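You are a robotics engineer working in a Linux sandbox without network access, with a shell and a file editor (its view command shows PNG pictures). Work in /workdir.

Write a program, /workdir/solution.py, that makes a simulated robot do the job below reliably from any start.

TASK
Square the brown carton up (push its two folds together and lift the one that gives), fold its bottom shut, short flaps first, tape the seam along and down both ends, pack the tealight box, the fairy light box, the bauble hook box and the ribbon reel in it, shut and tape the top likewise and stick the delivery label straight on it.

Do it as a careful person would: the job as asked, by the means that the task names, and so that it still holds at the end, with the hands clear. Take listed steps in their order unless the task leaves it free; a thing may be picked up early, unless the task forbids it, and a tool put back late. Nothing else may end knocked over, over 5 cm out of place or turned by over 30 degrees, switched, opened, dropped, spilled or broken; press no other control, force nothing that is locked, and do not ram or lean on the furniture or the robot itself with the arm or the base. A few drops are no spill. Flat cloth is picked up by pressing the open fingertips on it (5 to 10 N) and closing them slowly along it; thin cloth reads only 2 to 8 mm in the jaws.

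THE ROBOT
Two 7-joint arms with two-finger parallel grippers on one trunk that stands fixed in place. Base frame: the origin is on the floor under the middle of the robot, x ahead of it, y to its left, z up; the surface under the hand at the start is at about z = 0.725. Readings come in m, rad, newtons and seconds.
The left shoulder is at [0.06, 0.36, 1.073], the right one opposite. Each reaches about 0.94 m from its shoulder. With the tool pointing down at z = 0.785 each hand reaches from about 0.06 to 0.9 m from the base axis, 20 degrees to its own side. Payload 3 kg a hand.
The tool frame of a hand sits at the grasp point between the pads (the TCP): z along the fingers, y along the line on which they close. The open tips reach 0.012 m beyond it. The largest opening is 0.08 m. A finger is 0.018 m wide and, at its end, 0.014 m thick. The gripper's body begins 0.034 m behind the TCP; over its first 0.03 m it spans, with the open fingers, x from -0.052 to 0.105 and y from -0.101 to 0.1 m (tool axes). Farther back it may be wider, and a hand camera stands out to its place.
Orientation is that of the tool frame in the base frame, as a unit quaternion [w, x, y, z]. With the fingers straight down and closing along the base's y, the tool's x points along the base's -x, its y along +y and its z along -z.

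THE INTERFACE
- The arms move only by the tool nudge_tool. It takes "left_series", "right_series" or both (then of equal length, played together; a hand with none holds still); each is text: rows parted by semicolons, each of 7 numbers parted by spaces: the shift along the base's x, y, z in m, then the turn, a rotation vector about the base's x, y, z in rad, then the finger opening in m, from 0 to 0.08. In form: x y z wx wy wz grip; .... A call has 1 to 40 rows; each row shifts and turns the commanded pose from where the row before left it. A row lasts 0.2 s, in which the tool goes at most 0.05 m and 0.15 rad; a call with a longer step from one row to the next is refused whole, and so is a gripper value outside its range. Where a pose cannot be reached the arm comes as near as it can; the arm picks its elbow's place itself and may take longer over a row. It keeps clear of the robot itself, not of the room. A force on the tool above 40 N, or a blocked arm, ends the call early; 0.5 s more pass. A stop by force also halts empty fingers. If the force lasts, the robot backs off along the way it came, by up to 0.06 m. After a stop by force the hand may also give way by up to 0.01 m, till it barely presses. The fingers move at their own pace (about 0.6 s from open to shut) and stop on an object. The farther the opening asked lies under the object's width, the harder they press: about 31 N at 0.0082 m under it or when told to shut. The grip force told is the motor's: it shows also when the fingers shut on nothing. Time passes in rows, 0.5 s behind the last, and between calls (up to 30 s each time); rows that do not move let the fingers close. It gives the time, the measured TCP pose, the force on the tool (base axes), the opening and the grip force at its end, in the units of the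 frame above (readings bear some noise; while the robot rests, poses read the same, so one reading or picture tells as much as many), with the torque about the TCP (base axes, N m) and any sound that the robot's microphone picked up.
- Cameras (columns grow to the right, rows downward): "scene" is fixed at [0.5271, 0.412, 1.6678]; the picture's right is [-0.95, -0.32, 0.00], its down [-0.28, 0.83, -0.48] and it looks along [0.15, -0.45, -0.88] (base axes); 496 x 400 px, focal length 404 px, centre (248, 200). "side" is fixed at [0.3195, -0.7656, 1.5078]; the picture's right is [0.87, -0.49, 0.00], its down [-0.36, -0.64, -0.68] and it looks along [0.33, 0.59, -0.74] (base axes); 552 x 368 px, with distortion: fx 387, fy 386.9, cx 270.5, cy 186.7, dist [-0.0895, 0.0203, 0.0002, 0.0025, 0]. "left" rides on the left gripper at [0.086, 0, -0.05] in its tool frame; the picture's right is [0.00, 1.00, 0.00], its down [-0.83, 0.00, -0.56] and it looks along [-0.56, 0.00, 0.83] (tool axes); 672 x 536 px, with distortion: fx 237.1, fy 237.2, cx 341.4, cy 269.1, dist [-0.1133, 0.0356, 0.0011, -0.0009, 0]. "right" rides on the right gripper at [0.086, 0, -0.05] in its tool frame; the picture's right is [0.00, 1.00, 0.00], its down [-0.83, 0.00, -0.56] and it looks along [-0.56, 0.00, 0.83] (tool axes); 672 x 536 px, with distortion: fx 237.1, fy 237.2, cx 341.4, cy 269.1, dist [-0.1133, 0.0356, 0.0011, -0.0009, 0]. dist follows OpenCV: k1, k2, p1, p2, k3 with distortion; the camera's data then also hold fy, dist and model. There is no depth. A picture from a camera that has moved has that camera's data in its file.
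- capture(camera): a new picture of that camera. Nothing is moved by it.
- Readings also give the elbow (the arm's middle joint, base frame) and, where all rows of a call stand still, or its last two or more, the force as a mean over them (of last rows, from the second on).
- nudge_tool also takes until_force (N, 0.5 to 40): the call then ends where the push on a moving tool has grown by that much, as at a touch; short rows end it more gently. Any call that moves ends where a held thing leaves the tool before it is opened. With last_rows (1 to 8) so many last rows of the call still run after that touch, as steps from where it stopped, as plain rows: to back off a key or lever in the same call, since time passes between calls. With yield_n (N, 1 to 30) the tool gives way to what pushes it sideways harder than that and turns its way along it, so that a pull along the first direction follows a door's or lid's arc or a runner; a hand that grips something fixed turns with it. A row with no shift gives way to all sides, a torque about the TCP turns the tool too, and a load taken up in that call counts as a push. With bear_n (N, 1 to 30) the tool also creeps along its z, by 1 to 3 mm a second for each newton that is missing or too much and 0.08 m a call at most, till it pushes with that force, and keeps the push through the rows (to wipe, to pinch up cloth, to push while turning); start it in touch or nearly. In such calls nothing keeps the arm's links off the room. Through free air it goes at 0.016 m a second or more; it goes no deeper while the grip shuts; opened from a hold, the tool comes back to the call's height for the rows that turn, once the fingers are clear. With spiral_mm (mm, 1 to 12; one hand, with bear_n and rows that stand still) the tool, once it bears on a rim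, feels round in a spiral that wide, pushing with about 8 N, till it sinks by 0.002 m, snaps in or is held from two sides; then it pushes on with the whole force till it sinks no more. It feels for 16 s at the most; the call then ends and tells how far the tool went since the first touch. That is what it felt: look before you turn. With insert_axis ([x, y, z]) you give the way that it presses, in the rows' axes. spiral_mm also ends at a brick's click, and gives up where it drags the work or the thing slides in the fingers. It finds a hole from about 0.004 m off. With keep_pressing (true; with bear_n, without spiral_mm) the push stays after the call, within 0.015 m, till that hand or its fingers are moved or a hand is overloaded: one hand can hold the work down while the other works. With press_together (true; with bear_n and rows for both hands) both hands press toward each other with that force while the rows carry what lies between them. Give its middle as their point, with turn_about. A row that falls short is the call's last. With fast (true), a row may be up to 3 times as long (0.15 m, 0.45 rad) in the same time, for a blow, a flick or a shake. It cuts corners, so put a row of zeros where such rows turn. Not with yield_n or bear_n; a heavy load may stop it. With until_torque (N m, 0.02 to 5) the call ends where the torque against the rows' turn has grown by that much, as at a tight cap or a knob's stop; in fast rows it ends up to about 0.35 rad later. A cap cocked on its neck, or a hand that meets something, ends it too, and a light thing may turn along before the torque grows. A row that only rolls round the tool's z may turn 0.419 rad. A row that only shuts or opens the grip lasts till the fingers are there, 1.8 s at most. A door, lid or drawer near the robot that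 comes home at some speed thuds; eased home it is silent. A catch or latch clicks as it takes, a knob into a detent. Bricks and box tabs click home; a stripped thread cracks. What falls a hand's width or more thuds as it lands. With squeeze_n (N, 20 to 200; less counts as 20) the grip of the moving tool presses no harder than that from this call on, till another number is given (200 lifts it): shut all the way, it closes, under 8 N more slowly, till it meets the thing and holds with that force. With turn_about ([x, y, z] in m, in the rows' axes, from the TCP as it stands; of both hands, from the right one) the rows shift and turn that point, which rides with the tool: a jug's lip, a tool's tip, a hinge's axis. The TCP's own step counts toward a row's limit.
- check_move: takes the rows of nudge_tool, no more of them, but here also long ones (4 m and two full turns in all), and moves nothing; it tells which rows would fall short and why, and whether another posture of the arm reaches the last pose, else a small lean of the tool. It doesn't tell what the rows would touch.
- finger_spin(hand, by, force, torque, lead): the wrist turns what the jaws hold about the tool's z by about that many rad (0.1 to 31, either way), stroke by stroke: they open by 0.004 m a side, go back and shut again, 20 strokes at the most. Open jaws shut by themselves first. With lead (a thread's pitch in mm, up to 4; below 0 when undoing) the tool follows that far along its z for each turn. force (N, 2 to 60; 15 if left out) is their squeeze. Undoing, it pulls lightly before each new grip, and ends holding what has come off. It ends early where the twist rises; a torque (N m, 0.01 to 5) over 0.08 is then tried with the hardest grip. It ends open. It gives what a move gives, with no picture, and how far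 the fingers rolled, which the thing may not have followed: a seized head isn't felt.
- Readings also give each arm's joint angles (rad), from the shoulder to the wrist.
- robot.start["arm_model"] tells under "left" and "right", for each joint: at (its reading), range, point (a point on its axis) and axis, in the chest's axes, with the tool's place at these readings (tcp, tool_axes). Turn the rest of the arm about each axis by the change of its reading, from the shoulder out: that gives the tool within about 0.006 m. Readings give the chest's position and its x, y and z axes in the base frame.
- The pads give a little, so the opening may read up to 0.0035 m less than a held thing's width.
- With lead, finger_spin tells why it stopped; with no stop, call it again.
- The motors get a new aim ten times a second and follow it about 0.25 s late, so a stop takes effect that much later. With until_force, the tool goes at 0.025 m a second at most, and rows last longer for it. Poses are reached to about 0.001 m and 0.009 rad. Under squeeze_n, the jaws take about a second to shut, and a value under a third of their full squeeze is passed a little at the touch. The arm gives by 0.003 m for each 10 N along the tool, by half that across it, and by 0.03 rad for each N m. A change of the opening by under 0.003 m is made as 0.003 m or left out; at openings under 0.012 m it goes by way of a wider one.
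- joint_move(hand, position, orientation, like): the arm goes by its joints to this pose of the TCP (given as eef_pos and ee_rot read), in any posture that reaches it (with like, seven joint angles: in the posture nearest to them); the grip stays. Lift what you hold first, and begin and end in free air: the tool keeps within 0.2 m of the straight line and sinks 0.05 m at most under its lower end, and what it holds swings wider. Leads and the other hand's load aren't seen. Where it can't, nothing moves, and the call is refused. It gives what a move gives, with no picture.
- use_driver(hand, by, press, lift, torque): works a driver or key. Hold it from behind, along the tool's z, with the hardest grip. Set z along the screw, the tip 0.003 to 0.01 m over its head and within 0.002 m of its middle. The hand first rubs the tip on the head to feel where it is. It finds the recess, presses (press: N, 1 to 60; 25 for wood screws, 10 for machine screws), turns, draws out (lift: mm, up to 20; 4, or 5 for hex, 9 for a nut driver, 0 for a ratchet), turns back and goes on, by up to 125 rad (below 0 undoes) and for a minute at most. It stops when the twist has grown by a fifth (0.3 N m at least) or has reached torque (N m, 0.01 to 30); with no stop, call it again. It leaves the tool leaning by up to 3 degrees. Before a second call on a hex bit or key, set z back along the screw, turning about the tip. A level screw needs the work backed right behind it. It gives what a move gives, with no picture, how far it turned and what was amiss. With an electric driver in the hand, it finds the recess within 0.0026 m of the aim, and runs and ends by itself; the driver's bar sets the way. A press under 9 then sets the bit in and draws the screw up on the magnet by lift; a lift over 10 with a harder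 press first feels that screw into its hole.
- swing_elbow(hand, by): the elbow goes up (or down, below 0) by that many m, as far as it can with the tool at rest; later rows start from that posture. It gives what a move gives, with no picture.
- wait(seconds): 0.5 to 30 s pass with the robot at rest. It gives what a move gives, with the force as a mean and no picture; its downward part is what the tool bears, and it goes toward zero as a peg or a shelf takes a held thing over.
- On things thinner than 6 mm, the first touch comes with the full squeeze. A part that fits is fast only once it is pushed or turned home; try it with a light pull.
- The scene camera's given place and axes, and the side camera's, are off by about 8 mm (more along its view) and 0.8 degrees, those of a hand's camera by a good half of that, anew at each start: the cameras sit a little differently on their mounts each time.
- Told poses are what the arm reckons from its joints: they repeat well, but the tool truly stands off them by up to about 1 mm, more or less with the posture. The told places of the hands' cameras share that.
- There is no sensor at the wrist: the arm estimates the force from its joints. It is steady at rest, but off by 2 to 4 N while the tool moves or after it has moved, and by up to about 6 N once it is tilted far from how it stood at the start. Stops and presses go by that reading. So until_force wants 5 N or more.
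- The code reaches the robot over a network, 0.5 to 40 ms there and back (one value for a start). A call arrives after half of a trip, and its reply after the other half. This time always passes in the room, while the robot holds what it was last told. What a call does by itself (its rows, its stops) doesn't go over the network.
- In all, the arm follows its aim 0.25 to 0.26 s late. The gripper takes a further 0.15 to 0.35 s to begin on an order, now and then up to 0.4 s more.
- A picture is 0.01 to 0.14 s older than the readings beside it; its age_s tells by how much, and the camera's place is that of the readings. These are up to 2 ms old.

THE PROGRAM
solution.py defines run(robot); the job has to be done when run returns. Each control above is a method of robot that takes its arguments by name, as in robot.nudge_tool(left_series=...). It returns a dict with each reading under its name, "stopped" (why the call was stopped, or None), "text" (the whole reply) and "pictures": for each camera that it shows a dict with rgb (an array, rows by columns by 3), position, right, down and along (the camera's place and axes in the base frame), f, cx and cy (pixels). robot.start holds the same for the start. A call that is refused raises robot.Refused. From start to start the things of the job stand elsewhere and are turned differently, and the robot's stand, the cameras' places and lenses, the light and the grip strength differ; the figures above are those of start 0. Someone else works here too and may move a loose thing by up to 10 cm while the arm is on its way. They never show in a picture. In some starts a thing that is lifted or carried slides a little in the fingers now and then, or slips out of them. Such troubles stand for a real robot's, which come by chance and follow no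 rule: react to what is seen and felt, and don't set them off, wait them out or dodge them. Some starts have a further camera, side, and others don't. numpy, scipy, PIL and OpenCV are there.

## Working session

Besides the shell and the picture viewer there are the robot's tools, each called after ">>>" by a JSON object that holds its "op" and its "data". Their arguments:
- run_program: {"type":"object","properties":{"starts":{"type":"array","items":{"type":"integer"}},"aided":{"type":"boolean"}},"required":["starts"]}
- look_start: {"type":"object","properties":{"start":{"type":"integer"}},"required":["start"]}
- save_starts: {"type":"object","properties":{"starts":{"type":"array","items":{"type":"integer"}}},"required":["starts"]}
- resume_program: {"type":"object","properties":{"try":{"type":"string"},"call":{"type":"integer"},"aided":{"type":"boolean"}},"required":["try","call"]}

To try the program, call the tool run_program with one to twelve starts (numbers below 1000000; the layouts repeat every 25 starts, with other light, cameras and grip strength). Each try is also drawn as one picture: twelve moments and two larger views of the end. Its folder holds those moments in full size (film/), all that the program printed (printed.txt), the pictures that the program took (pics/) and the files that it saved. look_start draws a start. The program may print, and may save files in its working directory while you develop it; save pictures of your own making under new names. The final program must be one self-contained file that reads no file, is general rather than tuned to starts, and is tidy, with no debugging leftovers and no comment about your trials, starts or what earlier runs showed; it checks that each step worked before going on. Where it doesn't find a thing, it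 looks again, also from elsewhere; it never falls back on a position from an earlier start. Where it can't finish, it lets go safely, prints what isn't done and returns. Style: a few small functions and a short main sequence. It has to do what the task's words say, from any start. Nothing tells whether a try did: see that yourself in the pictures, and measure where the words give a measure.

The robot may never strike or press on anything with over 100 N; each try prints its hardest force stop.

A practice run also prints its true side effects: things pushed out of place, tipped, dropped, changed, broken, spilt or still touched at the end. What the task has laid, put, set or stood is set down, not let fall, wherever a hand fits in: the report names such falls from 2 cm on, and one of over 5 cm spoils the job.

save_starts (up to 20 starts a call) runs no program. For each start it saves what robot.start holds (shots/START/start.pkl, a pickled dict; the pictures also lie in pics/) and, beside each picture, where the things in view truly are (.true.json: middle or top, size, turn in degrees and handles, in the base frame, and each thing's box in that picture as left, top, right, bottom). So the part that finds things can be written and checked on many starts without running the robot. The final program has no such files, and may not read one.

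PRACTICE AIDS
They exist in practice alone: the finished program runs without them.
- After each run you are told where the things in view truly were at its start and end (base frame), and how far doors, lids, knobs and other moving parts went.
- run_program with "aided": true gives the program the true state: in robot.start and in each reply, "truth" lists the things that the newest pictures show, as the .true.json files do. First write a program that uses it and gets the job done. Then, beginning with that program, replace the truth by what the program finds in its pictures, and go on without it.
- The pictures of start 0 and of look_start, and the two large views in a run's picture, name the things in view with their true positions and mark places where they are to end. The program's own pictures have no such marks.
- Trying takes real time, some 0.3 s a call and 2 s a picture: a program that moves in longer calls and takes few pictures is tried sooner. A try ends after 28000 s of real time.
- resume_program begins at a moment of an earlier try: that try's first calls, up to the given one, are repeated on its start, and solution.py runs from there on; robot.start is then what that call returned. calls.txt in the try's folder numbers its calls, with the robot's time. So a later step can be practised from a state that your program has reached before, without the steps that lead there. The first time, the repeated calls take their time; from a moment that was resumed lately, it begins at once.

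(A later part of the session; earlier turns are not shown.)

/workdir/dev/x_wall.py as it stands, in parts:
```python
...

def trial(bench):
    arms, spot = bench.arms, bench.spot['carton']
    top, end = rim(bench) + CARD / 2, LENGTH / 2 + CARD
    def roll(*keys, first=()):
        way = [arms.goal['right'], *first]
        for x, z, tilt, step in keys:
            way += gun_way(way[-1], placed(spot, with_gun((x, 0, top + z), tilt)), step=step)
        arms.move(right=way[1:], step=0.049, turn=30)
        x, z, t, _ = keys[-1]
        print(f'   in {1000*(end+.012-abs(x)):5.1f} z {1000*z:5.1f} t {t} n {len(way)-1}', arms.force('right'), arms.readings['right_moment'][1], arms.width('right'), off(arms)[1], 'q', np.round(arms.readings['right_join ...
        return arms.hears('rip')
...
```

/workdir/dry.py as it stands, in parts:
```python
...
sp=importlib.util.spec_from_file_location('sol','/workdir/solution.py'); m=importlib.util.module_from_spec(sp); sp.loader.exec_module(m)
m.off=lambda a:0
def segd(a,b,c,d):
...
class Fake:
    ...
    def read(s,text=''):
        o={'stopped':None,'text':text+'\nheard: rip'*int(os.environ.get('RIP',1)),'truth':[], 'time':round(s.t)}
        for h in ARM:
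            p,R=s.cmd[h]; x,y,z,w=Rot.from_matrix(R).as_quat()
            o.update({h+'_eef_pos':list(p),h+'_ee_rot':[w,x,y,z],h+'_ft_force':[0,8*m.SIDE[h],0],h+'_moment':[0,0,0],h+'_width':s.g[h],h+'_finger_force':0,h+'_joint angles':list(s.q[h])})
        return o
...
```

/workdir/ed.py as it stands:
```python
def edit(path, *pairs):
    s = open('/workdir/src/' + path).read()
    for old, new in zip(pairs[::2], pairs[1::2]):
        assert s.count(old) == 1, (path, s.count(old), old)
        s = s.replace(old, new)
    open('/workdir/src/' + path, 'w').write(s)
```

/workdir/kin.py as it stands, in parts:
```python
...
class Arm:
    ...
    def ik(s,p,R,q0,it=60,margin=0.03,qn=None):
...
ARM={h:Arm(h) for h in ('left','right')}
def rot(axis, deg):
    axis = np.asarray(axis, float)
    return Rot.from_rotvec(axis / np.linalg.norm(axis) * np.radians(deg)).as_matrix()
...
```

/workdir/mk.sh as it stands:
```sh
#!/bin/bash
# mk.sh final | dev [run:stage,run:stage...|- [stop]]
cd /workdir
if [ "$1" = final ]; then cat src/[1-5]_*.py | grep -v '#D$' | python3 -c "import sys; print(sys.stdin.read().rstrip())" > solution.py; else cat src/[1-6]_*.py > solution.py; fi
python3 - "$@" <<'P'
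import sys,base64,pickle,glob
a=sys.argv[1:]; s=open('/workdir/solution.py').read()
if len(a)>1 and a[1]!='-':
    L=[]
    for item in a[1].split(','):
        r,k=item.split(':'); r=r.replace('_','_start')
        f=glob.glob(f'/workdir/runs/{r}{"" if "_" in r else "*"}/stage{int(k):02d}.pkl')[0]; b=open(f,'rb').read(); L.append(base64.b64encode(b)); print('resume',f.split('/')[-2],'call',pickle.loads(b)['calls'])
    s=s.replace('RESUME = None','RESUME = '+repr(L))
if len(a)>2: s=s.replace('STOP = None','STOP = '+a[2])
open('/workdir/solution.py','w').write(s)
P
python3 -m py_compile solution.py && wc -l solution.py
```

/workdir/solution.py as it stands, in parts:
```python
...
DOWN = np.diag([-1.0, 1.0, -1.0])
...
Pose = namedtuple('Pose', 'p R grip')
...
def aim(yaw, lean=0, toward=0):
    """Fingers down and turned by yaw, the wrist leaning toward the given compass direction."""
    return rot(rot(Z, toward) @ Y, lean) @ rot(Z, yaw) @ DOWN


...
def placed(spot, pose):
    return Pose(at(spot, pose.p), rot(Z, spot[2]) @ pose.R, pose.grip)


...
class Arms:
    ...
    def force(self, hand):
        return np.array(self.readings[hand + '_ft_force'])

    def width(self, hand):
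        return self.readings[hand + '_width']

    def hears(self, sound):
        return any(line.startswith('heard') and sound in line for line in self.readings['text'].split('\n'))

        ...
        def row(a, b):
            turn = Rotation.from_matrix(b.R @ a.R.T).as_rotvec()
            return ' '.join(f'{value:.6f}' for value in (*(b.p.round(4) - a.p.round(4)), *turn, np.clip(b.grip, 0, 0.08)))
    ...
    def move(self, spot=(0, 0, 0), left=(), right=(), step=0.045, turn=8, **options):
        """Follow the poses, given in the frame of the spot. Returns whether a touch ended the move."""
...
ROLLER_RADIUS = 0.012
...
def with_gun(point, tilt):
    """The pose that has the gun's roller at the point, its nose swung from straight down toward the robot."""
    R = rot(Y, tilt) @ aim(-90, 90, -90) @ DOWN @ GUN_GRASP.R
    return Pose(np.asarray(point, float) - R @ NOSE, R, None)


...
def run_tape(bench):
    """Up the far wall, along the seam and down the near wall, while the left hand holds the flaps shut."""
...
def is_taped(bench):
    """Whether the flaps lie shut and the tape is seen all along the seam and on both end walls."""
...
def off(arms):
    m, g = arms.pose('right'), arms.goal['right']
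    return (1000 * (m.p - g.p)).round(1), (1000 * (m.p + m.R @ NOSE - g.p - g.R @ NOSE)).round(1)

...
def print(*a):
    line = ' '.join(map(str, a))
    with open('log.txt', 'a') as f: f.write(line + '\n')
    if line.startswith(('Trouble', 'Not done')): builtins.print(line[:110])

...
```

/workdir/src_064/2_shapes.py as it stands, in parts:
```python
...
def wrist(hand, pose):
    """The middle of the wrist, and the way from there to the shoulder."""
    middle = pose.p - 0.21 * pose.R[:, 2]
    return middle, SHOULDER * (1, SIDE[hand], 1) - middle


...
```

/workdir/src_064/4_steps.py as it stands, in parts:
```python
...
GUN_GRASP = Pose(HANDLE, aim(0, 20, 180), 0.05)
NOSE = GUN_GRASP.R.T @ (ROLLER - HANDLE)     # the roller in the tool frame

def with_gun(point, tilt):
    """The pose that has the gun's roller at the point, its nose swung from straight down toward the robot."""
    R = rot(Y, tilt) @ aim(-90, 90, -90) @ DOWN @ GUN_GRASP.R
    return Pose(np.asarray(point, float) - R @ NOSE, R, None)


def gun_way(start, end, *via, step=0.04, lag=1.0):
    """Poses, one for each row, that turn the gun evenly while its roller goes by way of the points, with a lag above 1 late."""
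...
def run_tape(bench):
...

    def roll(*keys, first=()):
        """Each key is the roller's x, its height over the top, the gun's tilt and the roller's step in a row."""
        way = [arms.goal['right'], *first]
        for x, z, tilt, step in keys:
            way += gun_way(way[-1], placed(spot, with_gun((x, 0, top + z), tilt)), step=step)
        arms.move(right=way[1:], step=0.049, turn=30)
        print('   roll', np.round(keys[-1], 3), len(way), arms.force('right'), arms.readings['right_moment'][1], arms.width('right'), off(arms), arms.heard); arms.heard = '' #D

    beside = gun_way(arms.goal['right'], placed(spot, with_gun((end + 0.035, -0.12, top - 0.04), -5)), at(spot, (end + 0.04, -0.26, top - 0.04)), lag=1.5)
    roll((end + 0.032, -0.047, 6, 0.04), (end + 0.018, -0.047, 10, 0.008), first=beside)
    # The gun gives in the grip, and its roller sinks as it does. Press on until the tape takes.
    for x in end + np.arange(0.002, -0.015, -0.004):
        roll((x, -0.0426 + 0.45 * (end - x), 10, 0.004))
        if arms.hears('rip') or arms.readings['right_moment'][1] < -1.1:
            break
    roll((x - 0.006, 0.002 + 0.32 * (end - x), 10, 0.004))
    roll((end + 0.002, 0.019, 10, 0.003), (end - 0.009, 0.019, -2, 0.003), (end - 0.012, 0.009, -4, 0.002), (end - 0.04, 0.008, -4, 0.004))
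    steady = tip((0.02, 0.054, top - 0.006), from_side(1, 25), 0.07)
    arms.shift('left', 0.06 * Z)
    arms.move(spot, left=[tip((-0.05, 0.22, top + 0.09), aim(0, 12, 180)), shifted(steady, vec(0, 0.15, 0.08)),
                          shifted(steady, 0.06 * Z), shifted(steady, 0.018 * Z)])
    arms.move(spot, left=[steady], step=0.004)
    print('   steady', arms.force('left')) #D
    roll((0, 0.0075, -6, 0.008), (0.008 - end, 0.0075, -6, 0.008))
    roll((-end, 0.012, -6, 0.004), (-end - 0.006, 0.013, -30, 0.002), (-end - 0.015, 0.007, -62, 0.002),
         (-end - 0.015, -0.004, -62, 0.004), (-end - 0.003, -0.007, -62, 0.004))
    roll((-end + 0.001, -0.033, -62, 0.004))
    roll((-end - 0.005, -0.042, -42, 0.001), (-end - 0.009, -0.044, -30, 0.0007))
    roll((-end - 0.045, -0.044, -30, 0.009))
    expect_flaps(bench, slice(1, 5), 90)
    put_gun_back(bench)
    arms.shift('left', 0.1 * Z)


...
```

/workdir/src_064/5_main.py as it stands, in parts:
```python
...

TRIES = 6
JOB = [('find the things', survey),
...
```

```bash
cd /workdir; sed -n 1,330p src/4_steps.py
```

```text
# ---------------------------------------------------------------- looking round

# Places (x, y, z, yaw, lean) of the left hand, which the right hand mirrors; the second round is for what is still missing.
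SURVEY = [[(0.56, 0.2, 1.08, 0, 0), (0.62, 0.12, 1.04, -70, 0), (0.56, 0.07, 1.02, 50, 10), (0.66, 0.09, 1.04, -150, 18)],
          [(0.68, 0.3, 1.06, -90, 0), (0.7, 0.1, 1.06, 0, 10), (0.5, 0.12, 1.06, 0, 0)]]


def both(pose_of, *args):
    """Mirrored ways for the two hands, from a function of the side and each of the values."""
    return {hand: [pose_of(s, *values) for values in zip(*args)] for hand, s in SIDE.items()}


def park(bench, *hands):
    """Bring the hands to their places beside the work, with the arms in the plain posture."""
    arms = bench.arms
    rest = {hand: Pose(vec(0.64, -0.04 + 0.46 * SIDE[hand], 1.06), DOWN, 0.08) for hand in hands}
    try:
        arms.travel(**rest)
    except Trouble:
        if min(arms.goal[hand].p[2] for hand in hands) < 1.0:
            raise
    for hand in hands:
        if arms.tangled(hand, 0.8) or np.linalg.norm(arms.goal[hand].p - rest[hand].p) > 0.01:
            print('   untangle', hand, arms.readings[hand + '_joint angles']) #D
            arms.untangle(hand, rest[hand])


def form_in(stance):
    """The form of a carton that has just come into the stance."""
    return vec(15 * (stance == ON_END), 0, 0, 0, 0)


def find_stance(bench, views):
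    """After a turn that went wrong, the carton may be a quarter further on or back."""
    options = []
    for stance, form in [(bench.stance, bench.form)] + [(s, form_in(s)) for s in (bench.stance + 1, bench.stance - 1)]:
        if FLAT <= stance <= UPRIGHT:
            bench.stance, bench.form = stance, form
            options.append((bench.sight('carton', views, None, form, SEARCH['carton'][2]).quality - 0.2 * bool(options), stance, form))
    _, bench.stance, bench.form = max(options, key=lambda option: option[0])


def survey(bench):
    """Look over the table from several places and find all that is on it."""
    missing = [name for name in COLOURS if name not in bench.stowed and name not in [held for held, _ in bench.arms.held.values()]]
    views = []
    for places in SURVEY:
        for x, y, z, yaw, lean in places:
            bench.arms.move(**{hand: [Pose(vec(x, s * (y + 0.12) - 0.12, z), aim(s * yaw, lean, 180), 0.08)] for hand, s in SIDE.items()})
            views += [bench.view(hand) for hand in SIDE]
        if not bench.spot:
            bench.calibrate(views)
        elif 'carton' in missing:
            find_stance(bench, views)
        missing = [name for name in missing if not bench.find(name, views, SEARCH[name][2])]
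        if not missing:
            break
    for name in missing:
        print(f'The {name} is not to be seen on the table.')
        if name != 'carton':
            bench.spot.pop(name, None)
    require('carton' not in missing, 'the carton is not found')
    if bench.home is None and 'tape gun' in bench.spot:
        spots = [bench.spot['tape gun'] + 0.035 * way for way in (0 * X, -X, Y, X)]
        bench.home = max(spots, key=lambda spot: min(room_at_gun(bench, spot), 0.005))


def approach(bench, name, height=1.06, **hover):
    """Bring the hands to poses near the thing and look, until it is seen to have stayed as it was."""
    require(name in bench.spot, f'the {name} is not found')
    for _ in range(4):
        spot, form = bench.spot[name], bench.form
        bench.arms.travel(spot, height, **hover)
        moved = apart(spot, bench.look(name, *hover))
        require(abs(bench.form - form).max() < 25, 'the carton or a flap does not stand as it should')
        if moved < 0.012:
            return bench.spot[name]
        require(name not in GOODS, f'the {name} has been moved')
        height = 0
    raise Trouble(f'the {name} keeps moving')


def close_in(bench, name, hand, hover, near):
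    """Look at the thing from above and again from close by, as it may be moved meanwhile."""
    spot = approach(bench, name, 0.98, **{hand: hover})
    bench.arms.move(spot, **{hand: [near]}, step=0.03)
    if not bench.stays(name, hand):
        spot = approach(bench, name, 0, **{hand: hover})
        bench.arms.move(spot, **{hand: [near]}, step=0.03)
    return spot


def inspect_carton(bench):
    """Look at the squared carton from both sides."""
    level = MIDDLE[bench.stance] + 0.23
    return approach(bench, 'carton', **{hand: tip((-0.02, 0.21 * s, level), aim(-90 * s, 12, 90 * s), 0.08)
                                        for hand, s in SIDE.items()})


# ---------------------------------------------------------------- squaring the carton

def room_to_open(spot, others):
    """How much room the flat carton and the hands at its folds have at a spot."""
    zones = [((-0.128, -FOLD, 0), (0.128, FOLD, 2)), ((-0.105, -FOLD - 0.045, 0), (0.105, FOLD + 0.035, 2)),
             ((-0.02, -FOLD - 0.085, 0), (0.02, FOLD + 0.04, 2))]
    return gap(seen_from(spot, others), zones)


def slide_flat(bench, goal):
    arms = bench.arms
    press = tip((0, -0.035, TABLE + 0.025), DOWN, 0.08)
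    spot = approach(bench, 'carton', 0.95, right=shifted(press, 0.18 * Z))
    arms.move(spot, right=[press])
    arms.shift('right', -0.025 * Z, until_force=6)
    press.p[2] = arms.goal['right'].p[2]
    arms.move(spot + 1.05 * (goal - spot), right=[press], step=0.008, turn=2, bear_n=8)
    arms.shift('right', 0.22 * Z)
    bench.spot['carton'] = goal
    bench.look('carton', 'right')


def make_room(bench):
    """Slide the flat carton, under the fingertips, to where both its folds are free."""
    offsets = itertools.product((-0.005, 0.015), np.arange(-0.08, 0.1, 0.01), range(-12, 13, 4))
    spots = [WORK * (1, 1, 0) + offset for offset in offsets]
    for _ in range(8):
        here, others = bench.spot['carton'], bench.points('carton')
        goal = max(spots, key=lambda spot: min(room_to_open(spot, others), 0.03) - 0.05 * apart(spot, WORK))
        room = room_to_open(goal, others)
        print('   room', round(room, 3), goal, here.round(3), round(room_to_open(here, others), 3)) #D
        if room < 0.012:
            nearest = min(GOODS.keys() & bench.spot, key=lambda name: room_to_open(goal, bench.points_of(name)))
            require(move_aside(bench, nearest, 0.16), f'the {nearest} cannot be moved out of the way')
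        elif apart(here, goal) < 0.04 and room_to_open(here, others) > min(room, 0.02) - 0.01:
            return
        else:
            slide_flat(bench, goal)
    raise Trouble('there is no room to open the carton')


def on_folds(opening, rise, left_lean, right_lean, slide, lift, squeeze):
    """A finger edge of each hand in the groove of a fold, for a carton opened and tipped by these angles."""
    hinge = vec(0, FOLD - LENGTH + slide, TABLE + CARD + lift)
    left = hinge + LENGTH * vec(0, cos(rise), sin(rise)) + 0.0007 * max(0, cos(opening)) * Z
    right = hinge + WIDTH * vec(0, -cos(opening - rise), sin(opening - rise))
    right -= vec(0, 0.001 * sin(opening), 0.0025 * max(0, cos(opening)))
    inward = squeeze * (right - left) / np.linalg.norm(right - left)
    poses = []
    for point, R in ((left + inward, aim(90, left_lean, 90)), (right - inward, aim(-90, right_lean, -90))):
        poses.append(tip(point - FINGER * R[:, 0], R, 0.05))
    return poses


def follow_folds(arms, keys, first_spot, last_spot):
    """Carry the carton between its folds through the keys, each being the arguments of on_folds."""
    ways = []
    for share in np.linspace(0, 1, 5 * len(keys) - 4)[1:]:
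        key = [np.interp(share, np.linspace(0, 1, len(keys)), column) for column in zip(*keys)]
        ways.append([placed(first_spot + share * (last_spot - first_spot), pose) for pose in on_folds(*key)])
    arms.move(left=[left for left, _ in ways], right=[right for _, right in ways], step=0.01, turn=3)


def feel_table(arms, hand):
    """Touch the table with the finger's edge; returns how far that stands off its told height."""
    arms.shift(hand, -0.016 * Z, until_force=6, step=0.001)
    p, R, _ = arms.goal[hand]
    arms.shift(hand, 0.002 * Z)
    return np.clip(p[2] + TIP * R[2, 2] - FINGER * abs(R[2, 0]) - TABLE - 0.0002, -0.002, 0.002) * Z


def open_up(bench):
    """Push the folds together, lift the one that gives, bend the corners past square and stand the carton on end."""
    arms = bench.arms
    left, right = on_folds(2, 0, 10, 15, 0, 0, -0.007)
    spot = approach(bench, 'carton', 0.95, left=shifted(left, 0.13 * Z), right=shifted(right, 0.13 * Z))
    arms.move(spot, left=[shifted(left, 0.008 * Z)], right=[shifted(right, 0.008 * Z)], step=0.03)
    errors = [feel_table(arms, hand) for hand in SIDE]
    print('   table', errors) #D
    for opening, squeeze in ((2, -0.007), (2, 0.006), (6, 0.006), (6, 0.011), (10, 0.009), (15, 0.005)):
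        left, right = map(shifted, on_folds(opening, 0, 10, 15, 0, 0, squeeze), errors)
        arms.move(spot, left=[left], right=[right], step=0.003)
        print('   open', opening, arms.force('left'), arms.force('right')) #D
    raised, bent = (35, 0, 15, 15, 0, 0.045, 0.002), (135, 43, 80, 32, -0.04, 0.008, 0.002)
    follow_folds(arms, [(15, 0, 10, 15, 0, 0, 0.005), (35, 0, 15, 15, 0, 0.008, 0.002), raised], spot, spot)
    print('   raised', arms.force('left'), arms.force('right')) #D
    goal = vec(*at(WORK, 0.0365 * Y)[:2], WORK[2])
    follow_folds(arms, [raised, (55, 0, 37, 15, -0.02, 0.045, 0.002), (85, 14, 55, 21, -0.04, 0.03, 0.002),
                        (110, 25, 73, 25, -0.04, 0.015, 0.002), bent], spot, goal)
    arms.wait(20)
    print('   bent', arms.force('left'), arms.force('right')) #D
    follow_folds(arms, [bent, (115, 62, 45, 48, 0, 0.008, 0.002), (100, 74, 25, 58, 0.03, 0.003, 0.002),
                        (90, 78, 15, 58, 0.04, 0.0005, 0.002), (84, 76, 15, 56, 0.04, 0.0005, 0.002)], goal, goal)
    left, right = arms.goal['left'], arms.goal['right']
    arms.move(left=[shifted(left, vec(0, 0.02, 0.03))], right=[shifted(right, vec(0, -0.025, 0.02))], step=0.01)
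    arms.move(left=[shifted(left, vec(0, 0.08, 0.06))], right=[shifted(right, vec(0, -0.06, 0.13))])
    check_turn(bench)


def check_turn(bench):
    """See that the carton stands at the work place in its next stance."""
    bench.stance += 1
    bench.spot['carton'], bench.form = WORK, form_in(bench.stance)
    inspect_carton(bench)


def square_up(bench):
    if bench.stance == FLAT:
        make_room(bench)
        fetch_goods(bench)
        open_up(bench)


# For each stance: the hands' roll at the start, the grip from the carton's middle, and the wrists' lean.
ROLLS = {ON_END: (-90, vec(0, 0, 0.046), 0), BOTTOM_UP: (-35, vec(-0.046, 0, 0), 0),
         ON_OTHER_END: (-90, vec(-0.026, 0, 0.038), 12)}


def on_wall(side, point, spare, lean, roll=0):
    """The open fingertips so far off a long wall, beside the point, the wrist raised by the lean."""
    reach = WIDTH / 2 + CARD + FINGER * sin(lean) + spare
    return tip(point + side * reach * Y, rot(Y, roll) @ aim(90 * side, 90 - lean, 90 * side), 0.08 if lean else 0.06)


def slide_carton(bench, goal):
    """Move the squared carton over the table between both hands."""
    def clasp(side, spare, lift=0):
        return on_wall(side, (rim(bench) - 0.025 + lift) * Z, spare, 25)

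    arms = bench.arms
    spot = approach(bench, 'carton', **{hand: clasp(s, 0.07, 0.08) for hand, s in SIDE.items()})
    arms.move(spot, **both(clasp, [0.025]))
    arms.move(spot, **both(clasp, [-0.006]), step=0.005)
    print('   slide', spot.round(3), goal.round(3), arms.force('left'), arms.force('right')) #D
    arms.move(goal, **both(clasp, [-0.006, 0.015]), step=0.008, turn=2)
    arms.move(goal, **both(clasp, [0.05], [0.08]))
    bench.spot['carton'] = goal
    inspect_carton(bench)
    park(bench, *SIDE)


def roll_over(bench):
    """Take the carton by its long walls between both hands, turn it by a quarter and set it down."""
    arms = bench.arms
    start, offset, lean = ROLLS[bench.stance]
    hold = -0.008 if lean else -0.006
    first = MIDDLE[bench.stance] * Z + offset
    last = MIDDLE[bench.stance + 1] * Z + rot(Y, 90) @ offset

    def clasp(side, point, turned, spare):
        return on_wall(side, point, spare, lean, start + turned)

    def swing(side, share):
        """The light carton turns in the air; with only its top flaps open it tips close over the table."""
        height = (first[2] - TABLE) * cos(90 * share) + (last[2] - TABLE) * sin(90 * share) + 0.015 if lean else 0.225
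        point = vec(first[0] + share * (last[0] - first[0]), 0, TABLE + height)
        return placed(spot + share * (WORK - spot), clasp(side, point, 90 * share, hold))

    spot = approach(bench, 'carton', **{hand: clasp(s, first + 0.06 * Z, 0, 0.08) for hand, s in SIDE.items()})
    arms.move(spot, **both(clasp, [first], [0], [0.025]))
    arms.move(spot, **both(clasp, [first], [0], [hold]), step=0.005)
    print('   clasp', lean, hold, arms.force('left'), arms.force('right')) #D
    require(arms.force('left')[1] - arms.force('right')[1] > 4, 'the hands did not meet the carton')
    arms.move(**both(swing, np.linspace(0, 1, 17)), step=0.02)
    print('   turned', arms.force('left'), arms.force('right'), arms.heard); arms.heard = '' #D
    arms.move(WORK, **both(clasp, [last + 0.015 * Z], [90], [hold]), step=0.02)
    arms.move(WORK, **both(clasp, [last - 0.0005 * Z] * 2, [90, 90], [hold, 0.015]), step=0.005)
    arms.move(WORK, **both(clasp, [last + 0.03 * Z], [90], [0.07]))
    check_turn(bench)


def stand(bench, stance):
    square_up(bench)
    while bench.stance < stance:
        roll_over(bench)
    require(bench.stance == stance, 'the carton has turned too far')


# ---------------------------------------------------------------- flaps

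def rim(bench):
    """The height of the long flaps' creases."""
    return MIDDLE[bench.stance] + HEIGHT / 2


def on_flap(bench, out, angle, radius, R, grip, inside=False):
    """The fingertips against a flap that stands at the angle (0 upright, 90 shut), so far from its crease."""
    is_long = abs(out[1])
    crease = out * (WIDTH if is_long else LENGTH) / 2 + (rim(bench) - (0 if is_long else STEP)) * Z
    face = (out * cos(angle) + Z * sin(angle)) * (-1 if inside else 1)
    along = Z * cos(angle) - out * sin(angle)
    bulk = FINGER * abs(face @ R[:, 0]) + (0.012 + grip / 2) * abs(face @ R[:, 1])
    if not inside:
        overhang = max(0, face @ R[:, 2]) / max(0.3, -along @ R[:, 2]) if angle < 0 else 0
        bulk += CARD / 2 + (FLAP - radius) * overhang
    return tip(crease + radius * along + bulk * face, R, grip)


def from_side(side, lean):
    return aim(-90 * side, lean, 90 * side)


def from_end(side, angle=0):
    """The left hand works the near short flap and the right hand the far one, leaning back where that is far out."""
    return aim(0, 33, 180) if side > 0 else aim(180, np.interp(angle, (-60, -15), (12, 0)), 180)


def expect_flaps(bench, flaps, angles):
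    bench.form = bench.form.copy()
    bench.form[flaps] = angles


def sweep(bench, pose_of, first, last, back, hold, wide=0):
    """Both hands swing a pair of flaps, so that their pushes cancel, and hold them until the creases have set."""
    arms = bench.arms
    start = {hand: shifted(pose_of(s, first), -s * wide * X) for hand, s in SIDE.items()}
    spot = approach(bench, 'carton', **{hand: shifted(pose, 0.1 * Z) for hand, pose in start.items()})
    arms.move(spot, **{hand: [pose] for hand, pose in start.items()}, step=0.03)
    arms.move(spot, **both(pose_of, np.linspace(first, last, 18)), step=0.012)
    print('   swept', arms.force('left'), arms.force('right')) #D
    arms.wait(hold)
    arms.move(spot, **both(pose_of, np.linspace(last, back, 6)[1:]), step=0.02)
    arms.move(**{hand: [shifted(arms.goal[hand], vec(0, y * s, 0.09)) for y in (0, 0.09)] for hand, s in SIDE.items()})


def spread_long_flaps(bench):
    def push(side, angle):
        radius, lean = np.interp(angle, (-100, -60, 0), (0.047, 0.051, 0.066)), np.interp(angle, (-35, 9), (14, 23))
        return on_flap(bench, side * Y, angle, radius, from_side(side, lean), 0.04, True)

    if bench.form[LONG].max() > -30:
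```

```bash
cd /workdir; sed -n 130,200p src/2_shapes.py; cat src/[1-5]_*.py > solution.py; python3 - <<'E'
import importlib.util,numpy as np
sp=importlib.util.spec_from_file_location('sol','/workdir/solution.py'); m=importlib.util.module_from_spec(sp); sp.loader.exec_module(m)
from kin import *
end=.1135
def P(spot,top,i,z,t,press=0):
    p=m.with_gun((-end-.012+i,0,top+z),t); p=p._replace(R=m.rot(m.Y,press)@p.R); return m.placed(np.array(spot),p)
def show(*a):
    p=P(*a); q,e=ARM['right'].ik(p.p,p.R,np.array([.8,0,-.4,2.9,2.3,1.2,-1.2])); w=m.wrist('right',p)[1]
    print(a, 'wrist',np.round(w,3),round(np.linalg.norm(w),3),'q',q.round(2),round(e,4))
s=(.6445,-.119,-6.6)
print('real: 3.00 2.39 1.16 | 2.94 | 3.03 sat | 3.03 | 3.01 | 3.00')
show(s,.9038,-.003,-.004,-62); show(s,.9038,.018,.01,-62); show(s,.9038,-.005,-.008,-70); show(s,.9038,-.001,-.008,-69); show(s,.9038,.003,-.008,-70); show(s,.9038,.006,-.004,-70)
for s,top in (((.646,-.14,-7),.9038),((.637,-.139,-8),.9038),((.633,-.137,-8),.8305),((.636,-.129,-12),.8305)):
    for t,pr in ((-62,0),(-66,-6),(-70,-6),(-70,-11),(-76,-6)):
        show(s,top,0,-.011,t,pr)
E
```

```text
def bounds(shape):
    return [(prism.min(axis=(0, 1)), prism.max(axis=(0, 1))) for prism in shape]


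def gap(points, boxes):
    """The least distance from the points to the boxes; negative where one is inside."""
    beyond = [np.maximum(low - points, points - high) for low, high in np.array(boxes)]
    return min((np.linalg.norm(np.maximum(d, 0), axis=1) + np.minimum(d.max(axis=1), 0)).min() for d in beyond)


def wrist(hand, pose):
    """The middle of the wrist, and the way from there to the shoulder."""
    middle = pose.p - 0.21 * pose.R[:, 2]
    return middle, SHOULDER * (1, SIDE[hand], 1) - middle


def hand_gap(hand, pose, points):
    """How near the hand and the joint behind it come to the points or to the table."""
    middle, back = wrist(hand, pose)
    back -= (back @ pose.R[:, 2]) * pose.R[:, 2]
    joint = np.linalg.norm(points - middle - 0.088 * back / np.linalg.norm(back), axis=1).min() - 0.085
    outer = pose.grip / 2 + 0.014
    fingers = [((-FINGER, -outer, -0.01), (FINGER, outer, TIP)), ((-0.011, -outer - 0.012, -0.034), (0.011, outer + 0.012, -0.01))]
    lowest = pose.p[2] + (np.array(HAND) * pose.R[2]).min(axis=1).sum(axis=1).min()
    return min(gap((points - pose.p) @ pose.R, HAND + fingers), joint, lowest - TABLE - 0.004)


def hand_shape(pose, opening):
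    """What the hand's body and fingers hide from a camera."""
    shape = [block(*zip(*box)) for box in HAND[:2]]
    for side in (1, -1):
        inner = side * opening / 2
        shape.append(block((-0.01, 0.01), (inner, inner + side * 0.016), (-0.012, TIP + 0.001)))
        shape.append(slab(vec(-0.012, inner, -0.006), 0.024 * X, side * 0.018 * Y, vec(0, side * 0.012, -0.034)))
    return [prism @ pose.R.T + pose.p for prism in shape]


real: 3.00 2.39 1.16 | 2.94 | 3.03 sat | 3.03 | 3.01 | 3.00
((0.6445, -0.119, -6.6), 0.9038, -0.003, -0.004, -62) wrist [-0.228 -0.084  0.024] 0.244 q [ 0.84 -0.45 -0.35  2.94  2.32  0.84 -0.78] 0.0
((0.6445, -0.119, -6.6), 0.9038, 0.018, 0.01, -62) wrist [-0.249 -0.081  0.01 ] 0.262 q [ 0.83 -0.44 -0.36  2.89  2.26  0.82 -0.72] 0.0001
((0.6445, -0.119, -6.6), 0.9038, -0.005, -0.008, -70) wrist [-0.207 -0.086  0.058] 0.232 q [ 0.84 -0.38 -0.35  3.    2.42  0.98 -1.02] 0.0
((0.6445, -0.119, -6.6), 0.9038, -0.001, -0.008, -69) wrist [-0.213 -0.085  0.054] 0.236 q [ 0.84 -0.38 -0.35  2.99  2.4   0.97 -0.99] 0.0
((0.6445, -0.119, -6.6), 0.9038, 0.003, -0.008, -70) wrist [-0.215 -0.085  0.058] 0.238 q [ 0.83 -0.36 -0.36  2.98  2.4   0.99 -1.01] 0.0
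((0.6445, -0.119, -6.6), 0.9038, 0.006, -0.004, -70) wrist [-0.218 -0.085  0.054] 0.24 q [ 0.83 -0.37 -0.36  2.98  2.39  0.98 -1.  ] 0.0
((0.646, -0.14, -7), 0.9038, 0, -0.011, -62, 0) wrist [-0.231 -0.065  0.031] 0.242 q [ 0.8  -0.45 -0.39  2.97  2.25  0.87 -0.77] 0.0
((0.646, -0.14, -7), 0.9038, 0, -0.011, -66, -6) wrist [-0.219 -0.066  0.053] 0.234 q [ 0.79 -0.41 -0.39  3.    2.32  0.98 -1.01] 0.0
((0.646, -0.14, -7), 0.9038, 0, -0.011, -70, -6) wrist [-0.21  -0.067  0.069] 0.231 q [ 1.12 -0.44 -0.77  3.01  2.32  0.95 -1.23] 0.0001
((0.646, -0.14, -7), 0.9038, 0, -0.011, -70, -11) wrist [-0.209 -0.067  0.075] 0.232 q [ 1.22 -0.47 -0.9   3.01  2.31  0.96 -1.37] 0.0001
((0.646, -0.14, -7), 0.9038, 0, -0.011, -76, -6) wrist [-0.2   -0.069  0.093] 0.231 q [ 1.46 -0.54 -1.2   3.01  2.29  0.93 -1.53] 0.0002
((0.637, -0.139, -8), 0.9038, 0, -0.011, -62, 0) wrist [-0.219 -0.072  0.031] 0.233 q [ 0.82 -0.47 -0.36  2.98  2.32  0.85 -0.8 ] 0.0
((0.637, -0.139, -8), 0.9038, 0, -0.011, -66, -6) wrist [-0.207 -0.074  0.053] 0.226 q [ 1.01 -0.47 -0.59  3.01  2.38  0.9  -1.11] 0.0001
((0.637, -0.139, -8), 0.9038, 0, -0.011, -70, -6) wrist [-0.199 -0.075  0.069] 0.223 q [ 1.31 -0.55 -0.96  3.01  2.38  0.85 -1.36] 0.0001
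((0.637, -0.139, -8), 0.9038, 0, -0.011, -70, -11) wrist [-0.197 -0.075  0.075] 0.224 q [ 1.38 -0.59 -1.07  3.01  2.37  0.86 -1.51] 0.0001
((0.637, -0.139, -8), 0.9038, 0, -0.011, -76, -6) wrist [-0.188 -0.076  0.093] 0.224 q [ 1.55 -0.67 -1.31  3.01  2.35  0.84 -1.67] 0.0
((0.633, -0.137, -8), 0.8305, 0, -0.011, -62, 0) wrist [-0.215 -0.074  0.104] 0.25 q [ 0.81 -0.14 -0.39  2.98  2.39  1.15 -0.94] 0.0001
((0.633, -0.137, -8), 0.8305, 0, -0.011, -66, -6) wrist [-0.203 -0.076  0.126] 0.251 q [ 0.81 -0.07 -0.39  3.    2.44  1.29 -1.17] 0.0
((0.633, -0.137, -8), 0.8305, 0, -0.011, -70, -6) wrist [-0.195 -0.077  0.142] 0.253 q [ 0.59  0.01 -0.15  3.01  2.47  1.39 -1.26] 0.0024
((0.633, -0.137, -8), 0.8305, 0, -0.011, -70, -11) wrist [-0.193 -0.077  0.148] 0.255 q [-0.23  0.05  0.63  3.01  2.45  1.42 -1.38] 0.002
((0.633, -0.137, -8), 0.8305, 0, -0.011, -76, -6) wrist [-0.184 -0.078  0.166] 0.26 q [-0.03  0.13  0.43  3.01  2.45  1.48 -1.47] 0.0002
((0.636, -0.129, -12), 0.8305, 0, -0.011, -62, 0) wrist [-0.209 -0.107  0.104] 0.257 q [ 0.87 -0.11 -0.33  2.94  2.6   1.13 -0.98] 0.0
((0.636, -0.129, -12), 0.8305, 0, -0.011, -66, -6) wrist [-0.197 -0.11   0.126] 0.258 q [ 0.88 -0.04 -0.32  2.97  2.66  1.27 -1.19] 0.0
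((0.636, -0.129, -12), 0.8305, 0, -0.011, -70, -6) wrist [-0.188 -0.112  0.142] 0.261 q [ 0.89  0.02 -0.31  2.98  2.69  1.36 -1.27] 0.0
((0.636, -0.129, -12), 0.8305, 0, -0.011, -70, -11) wrist [-0.187 -0.112  0.148] 0.264 q [ 0.89  0.05 -0.31  2.98  2.7   1.42 -1.36] 0.0
((0.636, -0.129, -12), 0.8305, 0, -0.011, -76, -6) wrist [-0.178 -0.114  0.166] 0.269 q [ 0.9   0.13 -0.29  2.98  2.74  1.51 -1.39] 0.0
```

```bash
cd /workdir; python3 - <<'E'
from ed import edit
edit('4_steps.py',
'''def with_gun(point, tilt):
    """The pose that has the gun's roller at the point, its nose swung from straight down toward the robot."""
    R = rot(Y, tilt) @ aim(-90, 90, -90) @ DOWN @ GUN_GRASP.R
    return Pose(np.asarray(point, float) - R @ NOSE, R, None)
''','''def with_gun(point, tilt, press=0):
    """The pose that has the gun's roller at the point, its nose swung from straight down toward the robot.

    The gun gives in the grip, so turning the hand further presses the roller on a wall without moving it.
    """
    R = rot(Y, tilt) @ aim(-90, 90, -90) @ DOWN @ GUN_GRASP.R
    return Pose(np.asarray(point, float) - R @ NOSE, rot(Y, press) @ R, None)
''',
'''    def roll(*keys, first=()):
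        """Each key is the roller's x, its height over the top, the gun's tilt and the roller's step in a row."""
        way = [arms.goal['right'], *first]
        for x, z, tilt, step in keys:
            way += gun_way(way[-1], placed(spot, with_gun((x, 0, top + z), tilt)), step=step)
        arms.move(right=way[1:], step=0.049, turn=30)
        print('   roll', np.round(keys[-1], 3), len(way), arms.force('right'), arms.readings['right_moment'][1], arms.width('right'), off(arms), arms.heard); arms.heard = '' #D
''','''    def roll(*keys, first=(), press=0):
        """Each key is the roller's x, its height over the top, the gun's tilt and the roller's step in a row."""
        way = [arms.goal['right'], *first]
        for x, z, tilt, step in keys:
            way += gun_way(way[-1], placed(spot, with_gun((x, 0, top + z), tilt, press)), step=step)
        arms.move(right=way[1:], step=0.049, turn=30)
        print('   roll', np.round(keys[-1], 3), round(press, 1), len(way), arms.force('right'), arms.readings['right_moment'][1], arms.width('right'), off(arms)[1], np.round(arms.readings['right_joint angles'], 2), arms.heard); arms.heard = '' #D

    def roll_on_wall(side, tilt, press, *depths):
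        """Press harder wherever the tape is not heard to come off the roll."""
        for depth in depths:
            key = (side * (end + ROLLER_RADIUS), -depth, tilt, 0.0045)
            roll(key, press=side * press)
            while not arms.hears('rip') and press < 12:
                press += 1.3
                roll(key, press=side * press)
''',
'''    roll((end + 0.032, -0.047, 6, 0.04), (end + 0.018, -0.047, 10, 0.008), first=beside)
    # The gun gives in the grip, and its roller sinks as it does. Press on until the tape takes.
    for x in end + np.arange(0.002, -0.015, -0.004):
        roll((x, -0.0426 + 0.45 * (end - x), 10, 0.004))
        if arms.hears('rip') or arms.readings['right_moment'][1] < -1.1:
            break
    roll((x - 0.006, 0.002 + 0.32 * (end - x), 10, 0.004))
    roll((end + 0.002, 0.019, 10, 0.003), (end - 0.009, 0.019, -2, 0.003), (end - 0.012, 0.009, -4, 0.002), (end - 0.04, 0.008, -4, 0.004))
''','''    roll((end + 0.032, -0.047, 3, 0.04), (end + 0.018, -0.047, 4, 0.008), first=beside)
    roll_on_wall(1, 3, 4, 0.046, 0.028, 0.01)
    roll((end + 0.002, 0.004, 6, 0.004), (end + 0.002, 0.021, 6, 0.003), (end - 0.009, 0.021, -2, 0.003),
         (end - 0.012, 0.009, -4, 0.002), (end - 0.04, 0.008, -4, 0.004))
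''',
'''    roll((-end, 0.012, -6, 0.004), (-end - 0.006, 0.013, -30, 0.002), (-end - 0.015, 0.007, -62, 0.002),
         (-end - 0.015, -0.004, -62, 0.004), (-end - 0.003, -0.007, -62, 0.004))
    roll((-end + 0.001, -0.033, -62, 0.004))
    roll((-end - 0.005, -0.042, -42, 0.001), (-end - 0.009, -0.044, -30, 0.0007))
''','''    roll((-end, 0.012, -6, 0.004), (-end - 0.006, 0.013, -30, 0.002), (-end - 0.015, 0.007, -62, 0.002), (-end - 0.015, -0.012, -62, 0.004))
    roll_on_wall(-1, -62, 5, 0.013, 0.029, 0.045)
    roll((-end - 0.005, -0.042, -42, 0.002), (-end - 0.009, -0.044, -30, 0.0007))
''')
edit('5_main.py','TRIES = 6','TRIES = 10')
E
cat src/[1-5]_*.py > solution.py; for r in 0 1; do for o in "0 0 0" "-0.014 0.003 -1" "-0.01 0.011 -5" "0.012 0 2"; do echo "-- $r $o"; RIP=$r TAPE="$o" python3 dry.py 9 2 2>&1 | grep -v home | head -5|cut -c1-200; done; done
```

```text
-- 0 0 0 0
Traceback (most recent call last):
  File "/workdir/dry.py", line 115, in <module>
    for n in sys.argv[1:]: go(int(n),len(sys.argv)>2)
                           ~~^^^^^^^^^^^^^^^^^^^^^^^^
  File "/workdir/dry.py", line 111, in go
-- 0 -0.014 0.003 -1
Traceback (most recent call last):
  File "/workdir/dry.py", line 115, in <module>
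    for n in sys.argv[1:]: go(int(n),len(sys.argv)>2)
                           ~~^^^^^^^^^^^^^^^^^^^^^^^^
  File "/workdir/dry.py", line 111, in go
-- 0 -0.01 0.011 -5
Traceback (most recent call last):
  File "/workdir/dry.py", line 115, in <module>
    for n in sys.argv[1:]: go(int(n),len(sys.argv)>2)
                           ~~^^^^^^^^^^^^^^^^^^^^^^^^
  File "/workdir/dry.py", line 111, in go
-- 0 0.012 0 2
Traceback (most recent call last):
  File "/workdir/dry.py", line 115, in <module>
    for n in sys.argv[1:]: go(int(n),len(sys.argv)>2)
                           ~~^^^^^^^^^^^^^^^^^^^^^^^^
  File "/workdir/dry.py", line 111, in go
-- 1 0 0 0
Traceback (most recent call last):
  File "/workdir/dry.py", line 115, in <module>
    for n in sys.argv[1:]: go(int(n),len(sys.argv)>2)
                           ~~^^^^^^^^^^^^^^^^^^^^^^^^
  File "/workdir/dry.py", line 111, in go
-- 1 -0.014 0.003 -1
Traceback (most recent call last):
  File "/workdir/dry.py", line 115, in <module>
    for n in sys.argv[1:]: go(int(n),len(sys.argv)>2)
                           ~~^^^^^^^^^^^^^^^^^^^^^^^^
  File "/workdir/dry.py", line 111, in go
-- 1 -0.01 0.011 -5
Traceback (most recent call last):
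  File "/workdir/dry.py", line 115, in <module>
    for n in sys.argv[1:]: go(int(n),len(sys.argv)>2)
                           ~~^^^^^^^^^^^^^^^^^^^^^^^^
  File "/workdir/dry.py", line 111, in go
-- 1 0.012 0 2
Traceback (most recent call last):
  File "/workdir/dry.py", line 115, in <module>
    for n in sys.argv[1:]: go(int(n),len(sys.argv)>2)
                           ~~^^^^^^^^^^^^^^^^^^^^^^^^
  File "/workdir/dry.py", line 111, in go
```

```bash
cd /workdir; sed -i 's/^m.off=lambda a:0/m.off=lambda a:(0,0)/' dry.py;  for r in 0 1; do for o in "0 0 0" "-0.014 0.003 -1" "-0.01 0.011 -5" "0.012 0 2"; do echo "-- $r $o"; RIP=$r TAPE="$o" python3 dry.py 9 2 2>&1 | grep -v home | head -5|cut -c1-200; done; done
```

```text
-- 0 0 0 0
start 9 done 102 calls 210 s
Trouble: the tape gun is not in its place
Not done: t; p; t
start 2 done 85 calls 175 s
-- 0 -0.014 0.003 -1
start 9 done 102 calls 210 s
Trouble: the tape gun is not in its place
Not done: t; p; t
start 2 done 85 calls 175 s
-- 0 -0.01 0.011 -5
!! tape:1324/run_tape:1288/roll:1264 right short 0.052 at [ 0.369 -0.072  0.953] [-1.32  1.7   1.16  3.01 -0.08 -0.55  0.15]
!! tape:1324/run_tape:1289/roll_on_wall:1271/roll:1264 right short 0.049 at [ 0.37  -0.072  0.934] [-1.33  1.7   1.06  3.01 -0.21 -0.55  0.16]
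!! tape:1324/run_tape:1289/roll_on_wall:1274/roll:1264 right short 0.049 at [ 0.372 -0.073  0.933] [-1.34  1.7   1.02  3.01 -0.3  -0.55  0.12]
!! tape:1324/run_tape:1289/roll_on_wall:1274/roll:1264 right short 0.049 at [ 0.372 -0.073  0.933] [-1.34  1.7   1.01  3.01 -0.32 -0.55  0.11]
!! tape:1324/run_tape:1289/roll_on_wall:1274/roll:1264 right short 0.049 at [ 0.372 -0.073  0.933] [-1.34  1.7   1.    3.01 -0.34 -0.55  0.09]
-- 0 0.012 0 2
start 9 done 102 calls 210 s
Trouble: the tape gun is not in its place
Not done: t; p; t
start 2 done 85 calls 175 s
-- 1 0 0 0
start 9 done 76 calls 185 s
Trouble: the tape gun is not in its place
Not done: t; p; t
start 2 done 85 calls 175 s
-- 1 -0.014 0.003 -1
start 9 done 76 calls 185 s
Trouble: the tape gun is not in its place
Not done: t; p; t
start 2 done 85 calls 175 s
-- 1 -0.01 0.011 -5
start 9 done 76 calls 185 s
Trouble: the tape gun is not in its place
Not done: t; p; t
start 2 done 85 calls 175 s
-- 1 0.012 0 2
start 9 done 76 calls 185 s
Trouble: the tape gun is not in its place
Not done: t; p; t
start 2 done 85 calls 175 s
```

```bash
cd /workdir; python3 - <<'E'
s=open('dev/x_wall.py').read()
a=s.index("def trial(bench):")
open('dev/x_wall2.py','w').write(s[:a]+"def trial(bench):\n    run_tape(bench); print(is_taped(bench))\n")
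E
./mk.sh dev; cat dev/state134.py dev/x_wall2.py >> solution.py; python3 -m py_compile solution.py
```

```text
1921 solution.py
```

>>> {"op": "resume_program", "data": {"try": "064_start134", "call": 218}}

```text
start 134: the program ran to its end; ended at 593 s after 47 calls; force stops 0; side effects: none; picture: runs/067_start134/film.png
truly, at the start (base frame, m): brown carton middle [0.701, -0.12, 0.727], turned -90.0 degrees; tealight box middle [0.596, 0.233, 0.743], turned -2.0 degrees; brown carton inside top [0.656, -0.12, 0.803], turned -90.0 degrees; fairy light box middle [0.793, 0.208, 0.745], turned -32.0 degrees; bauble hook box middle [0.687, 0.152, 0.737], turned -144.0 degrees; ribbon reel middle [0.883, -0.035, 0.74], turned -20.0 degrees; delivery label middle [0.801, -0.645, 0.8], turned -90.0 degrees; brown carton back bottom flap middle [0.612, -0.27, 0.736], turned to 0.0 degrees (shut 90.0, open 0.0); brown carton right bottom flap middle [0.616, -0.305, 0.729], turned to -0.0 degrees (shut 90.0, open 0.0); brown carton back wall middle [0.701, -0.27, 0.736], turned to 178.0 degrees (shut 90.0, open 0.0); brown carton right wall middle [0.701, -0.305, 0.729], turned to 2.0 degrees (shut 90.0, open 0.0); brown carton front bottom flap middle [0.612, -0.12, 0.727], turned to 0.0 degrees (shut 90.0, open 0.0); brown carton left bottom flap middle [0.616, -0.085, 0.733], turned to 0.0 degrees (shut 90.0, open 0.0); brown carton back top flap middle [0.79, -0.27, 0.736], turned to 0.0 degrees (shut 90.0, open 0.0); brown carton left wall middle [0.701, -0.085, 0.733], turned to 2.0 degrees (shut 90.0, open 0.0); red tape gun middle [0.725, -0.483, 0.754], turned 5.0 degrees
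truly, at the end (base frame, m): brown carton middle [0.653, -0.044, 0.851], turned 173.0 degrees; tealight box middle [0.596, 0.233, 0.743], turned -2.0 degrees; brown carton inside top [0.644, -0.12, 0.896], turned 173.0 degrees; fairy light box middle [0.793, 0.208, 0.745], turned -32.0 degrees; bauble hook box middle [0.687, 0.152, 0.737], turned -144.0 degrees; ribbon reel middle [0.601, 0.141, 0.74], turned -4.0 degrees; delivery label middle [0.801, -0.645, 0.8], turned -90.0 degrees; brown carton front bottom flap middle [0.649, -0.082, 0.902], turned to 90.3 degrees (shut 90.0, open 0.0); brown carton back bottom flap middle [0.64, -0.158, 0.902], turned to 90.1 degrees (shut 90.0, open 0.0); brown carton back wall middle [0.635, -0.196, 0.851], turned to 90.2 degrees (shut 90.0, open 0.0); brown carton right bottom flap middle [0.571, -0.111, 0.898], turned to 90.0 degrees (shut 90.0, open 0.0); brown carton left bottom flap middle [0.717, -0.129, 0.898], turned to 90.0 degrees (shut 90.0, open 0.0); brown carton right wall middle [0.533, -0.107, 0.851], turned to 89.8 degrees (shut 90.0, open 0.0); brown carton left wall middle [0.755, -0.133, 0.851], turned to 89.8 degrees (shut 90.0, open 0.0); brown carton front top flap middle [0.653, -0.044, 0.763], turned to 0.8 degrees (shut 90.0, open 0.0); brown carton back top flap middle [0.635, -0.196, 0.763], turned to 0.8 degrees (shut 90.0, open 0.0)
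truly, parts that move: brown carton back bottom flap turns from 90 (shut) to 0 (open) degrees: 0 at the start, 0 to 90.3 on the way, 90.1 at the end; brown carton right bottom flap turns from 90 (shut) to 0 (open) degrees: -0 at the start, -0 to 90 on the way, 90 at the end; brown carton back wall turns from 90 (shut) to 0 (open) degrees: 178 at the start, 90.1 to 178 on the way, 90.2 at the end; brown carton right wall turns from 90 (shut) to 0 (open) degrees: 2 at the start, 2 to 89.9 on the way, 89.8 at the end; brown carton front bottom flap turns from 90 (shut) to 0 (open) degrees: 0 at the start, 0 to 90.3 on the way, 90.3 at the end; brown carton left bottom flap turns from 90 (shut) to 0 (open) degrees: 0 at the start, 0 to 90 on the way, 90 at the end; brown carton back top flap turns from 90 (shut) to 0 (open) degrees: 0 at the start, 0 to 0.9 on the way, 0.8 at the end; brown carton left wall turns from 90 (shut) to 0 (open) degrees: 2 at the start, 2 to 89.9 on the way, 89.8 at the end
```

```bash
cd /workdir; cat runs/067_start134/log.txt
```

```text
   gun 0.022 20.0 (array([ 0.3,  0.3, -0.1]), array([ 0.3,  0.1, -1.8]))
   roll [ 0.132 -0.047  4.     0.008] 0 27 [ 1.   1.3 -5.4] 0.06 0.022 [ 1.3  0.2 -0.1] [-0.16  0.83  0.36  1.23  1.08  1.15  1.3 ] 
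   roll [ 0.126 -0.046  3.     0.004] 4 6 [ 5.7  0.4 -5.1] -0.36 0.0224 [ 5.7 -1.2 -1.1] [-0.17  0.81  0.36  1.27  1.08  1.16  1.32] heard: rip
   roll [ 0.126 -0.028  3.     0.004] 4 6 [ 4.1  0.5 -6.8] -0.36 0.0224 [ 4.6 -1.3 -1.1] [-0.17  0.78  0.36  1.26  1.08  1.17  1.34] 
   roll [ 0.126 -0.028  3.     0.004] 5.3 2 [ 4.  -0.3 -7.6] -0.46 0.0228 [ 5.  -0.2 -0.9] [-0.17  0.79  0.36  1.26  1.08  1.18  1.37] 
   roll [ 0.126 -0.028  3.     0.004] 6.6 2 [ 5.9  1.8 -6.9] -0.44 0.0232 [ 5.6 -1.4 -1.1] [-0.17  0.79  0.36  1.25  1.07  1.19  1.39] heard: rip
   roll [ 0.126 -0.01   3.     0.004] 6.6 6 [ 4.   1.3 -8.1] -0.49 0.0234 [ 4.9 -1.  -1.4] [-0.16  0.78  0.36  1.24  1.07  1.2   1.42] 
   roll [ 0.126 -0.01   3.     0.004] 7.9 2 [ 5.9  2.1 -6.5] -0.59 0.0236 [ 6.3 -1.  -1.9] [-0.16  0.78  0.36  1.23  1.06  1.21  1.44] heard: rip
   roll [ 0.074  0.008 -4.     0.004] 0 30 [ 6.5 -1.   7.1] 0.26 0.022 [1.  0.2 6.1] [-0.24  0.45  0.43  1.68  1.23  1.07  1.08] heard: rip, rip
   steady [-7.   1.8 26.1]
   roll [-0.106  0.008 -6.     0.008] 0 25 [ 3.9  0.  13.5] -0.01 0.022 [4.4 1.1 6.3] [-0.27 -0.1   0.47  2.34  1.55  1.11  0.84] heard: rip, rip, rip, rip
   roll [ -0.128  -0.012 -62.      0.004] 0 19 [ 0.1 -0.1 -5.3] 0.45 0.022 [-0.1  0.9 -0.2] [-0.1  -0.51  0.66  3.    2.4   1.16 -0.49] 
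   roll [ -0.126  -0.013 -62.      0.004] -5 5 [-4.1  2.1 -5.6] 0.65 0.024 [-2.   0.6 -2.4] [-0.14 -0.5   0.7   3.    2.43  1.2  -0.59] heard: rip
   roll [ -0.126  -0.029 -62.      0.004] -5 5 [-3.2  1.8 -4. ] 0.68 0.024 [-1.4  0.9 -1.6] [-0.16 -0.42  0.71  2.99  2.44  1.22 -0.66] 
   roll [ -0.126  -0.029 -62.      0.004] -6.3 2 [-1.3  0.3 -4.8] 0.79 0.0246 [-1.4  1.9 -2.2] [-0.17 -0.41  0.71  2.99  2.44  1.23 -0.7 ] 
   roll [ -0.126  -0.029 -62.      0.004] -7.6 2 [-1.7  1.4 -3.3] 0.86 0.0248 [-2.4  1.6 -3.6] [-0.17 -0.41  0.72  2.99  2.46  1.23 -0.71] 
   roll [ -0.126  -0.029 -62.      0.004] -8.9 2 [-1.4  0.6 -5.8] 0.73 0.0256 [-2.3  1.2 -3.2] [-0.18 -0.41  0.72  3.    2.46  1.25 -0.75] 
   roll [ -0.126  -0.029 -62.      0.004] -10.2 2 [-3.5  1.3 -5.9] 0.73 0.026 [-2.4  1.7 -3.1] [-0.18 -0.41  0.72  3.    2.46  1.25 -0.77] 
   roll [ -0.126  -0.029 -62.      0.004] -11.5 2 [-3.   0.9 -5.5] 0.74 0.0264 [-2.5  0.9 -4.3] [-0.18 -0.4   0.72  3.    2.48  1.25 -0.79] 
   roll [ -0.126  -0.029 -62.      0.004] -12.8 2 [-4.3  1.3 -4.1] 0.83 0.027 [-3.2  1.  -3.8] [-0.18 -0.4   0.73  3.    2.49  1.26 -0.82] 
   roll [ -0.126  -0.045 -62.      0.004] -12.8 5 [-6.   0.4 -3.4] 0.92 0.0272 [-2.3  0.3 -3.3] [-0.21 -0.32  0.74  2.99  2.48  1.28 -0.9 ] heard: rip
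   roll [ -0.122  -0.044 -30.      0.001] 0 26 [-3.3  2.  -3.1] 0.35 0.0244 [-0.2  0.5  1.2] [-0.26 -0.3   0.58  2.69  1.93  1.08  0.2 ] 
   roll [ -0.158  -0.044 -30.      0.009] 0 5 [ 3.2 -1.7 -5. ] 0.31 0.0238 [-0.2  0.4  0.3] [-0.2  -0.41  0.58  2.79  1.98  1.1   0.22] 
   gun back 0.0226 [-1.   2.6 -1.3] (array([0.3, 0.5, 0.6]), array([0.3, 0.5, 0.5])) heard: snap
   sight tape gun 1 1.8 [ 0.7667 -0.4739  2.7946] 
   sight carton 2 1.65 [ 0.6444 -0.1206 -6.7606] [ 0. 90. 90. 90. 90.]
   taped [1. 1. 1.] [62, 62]
True
```

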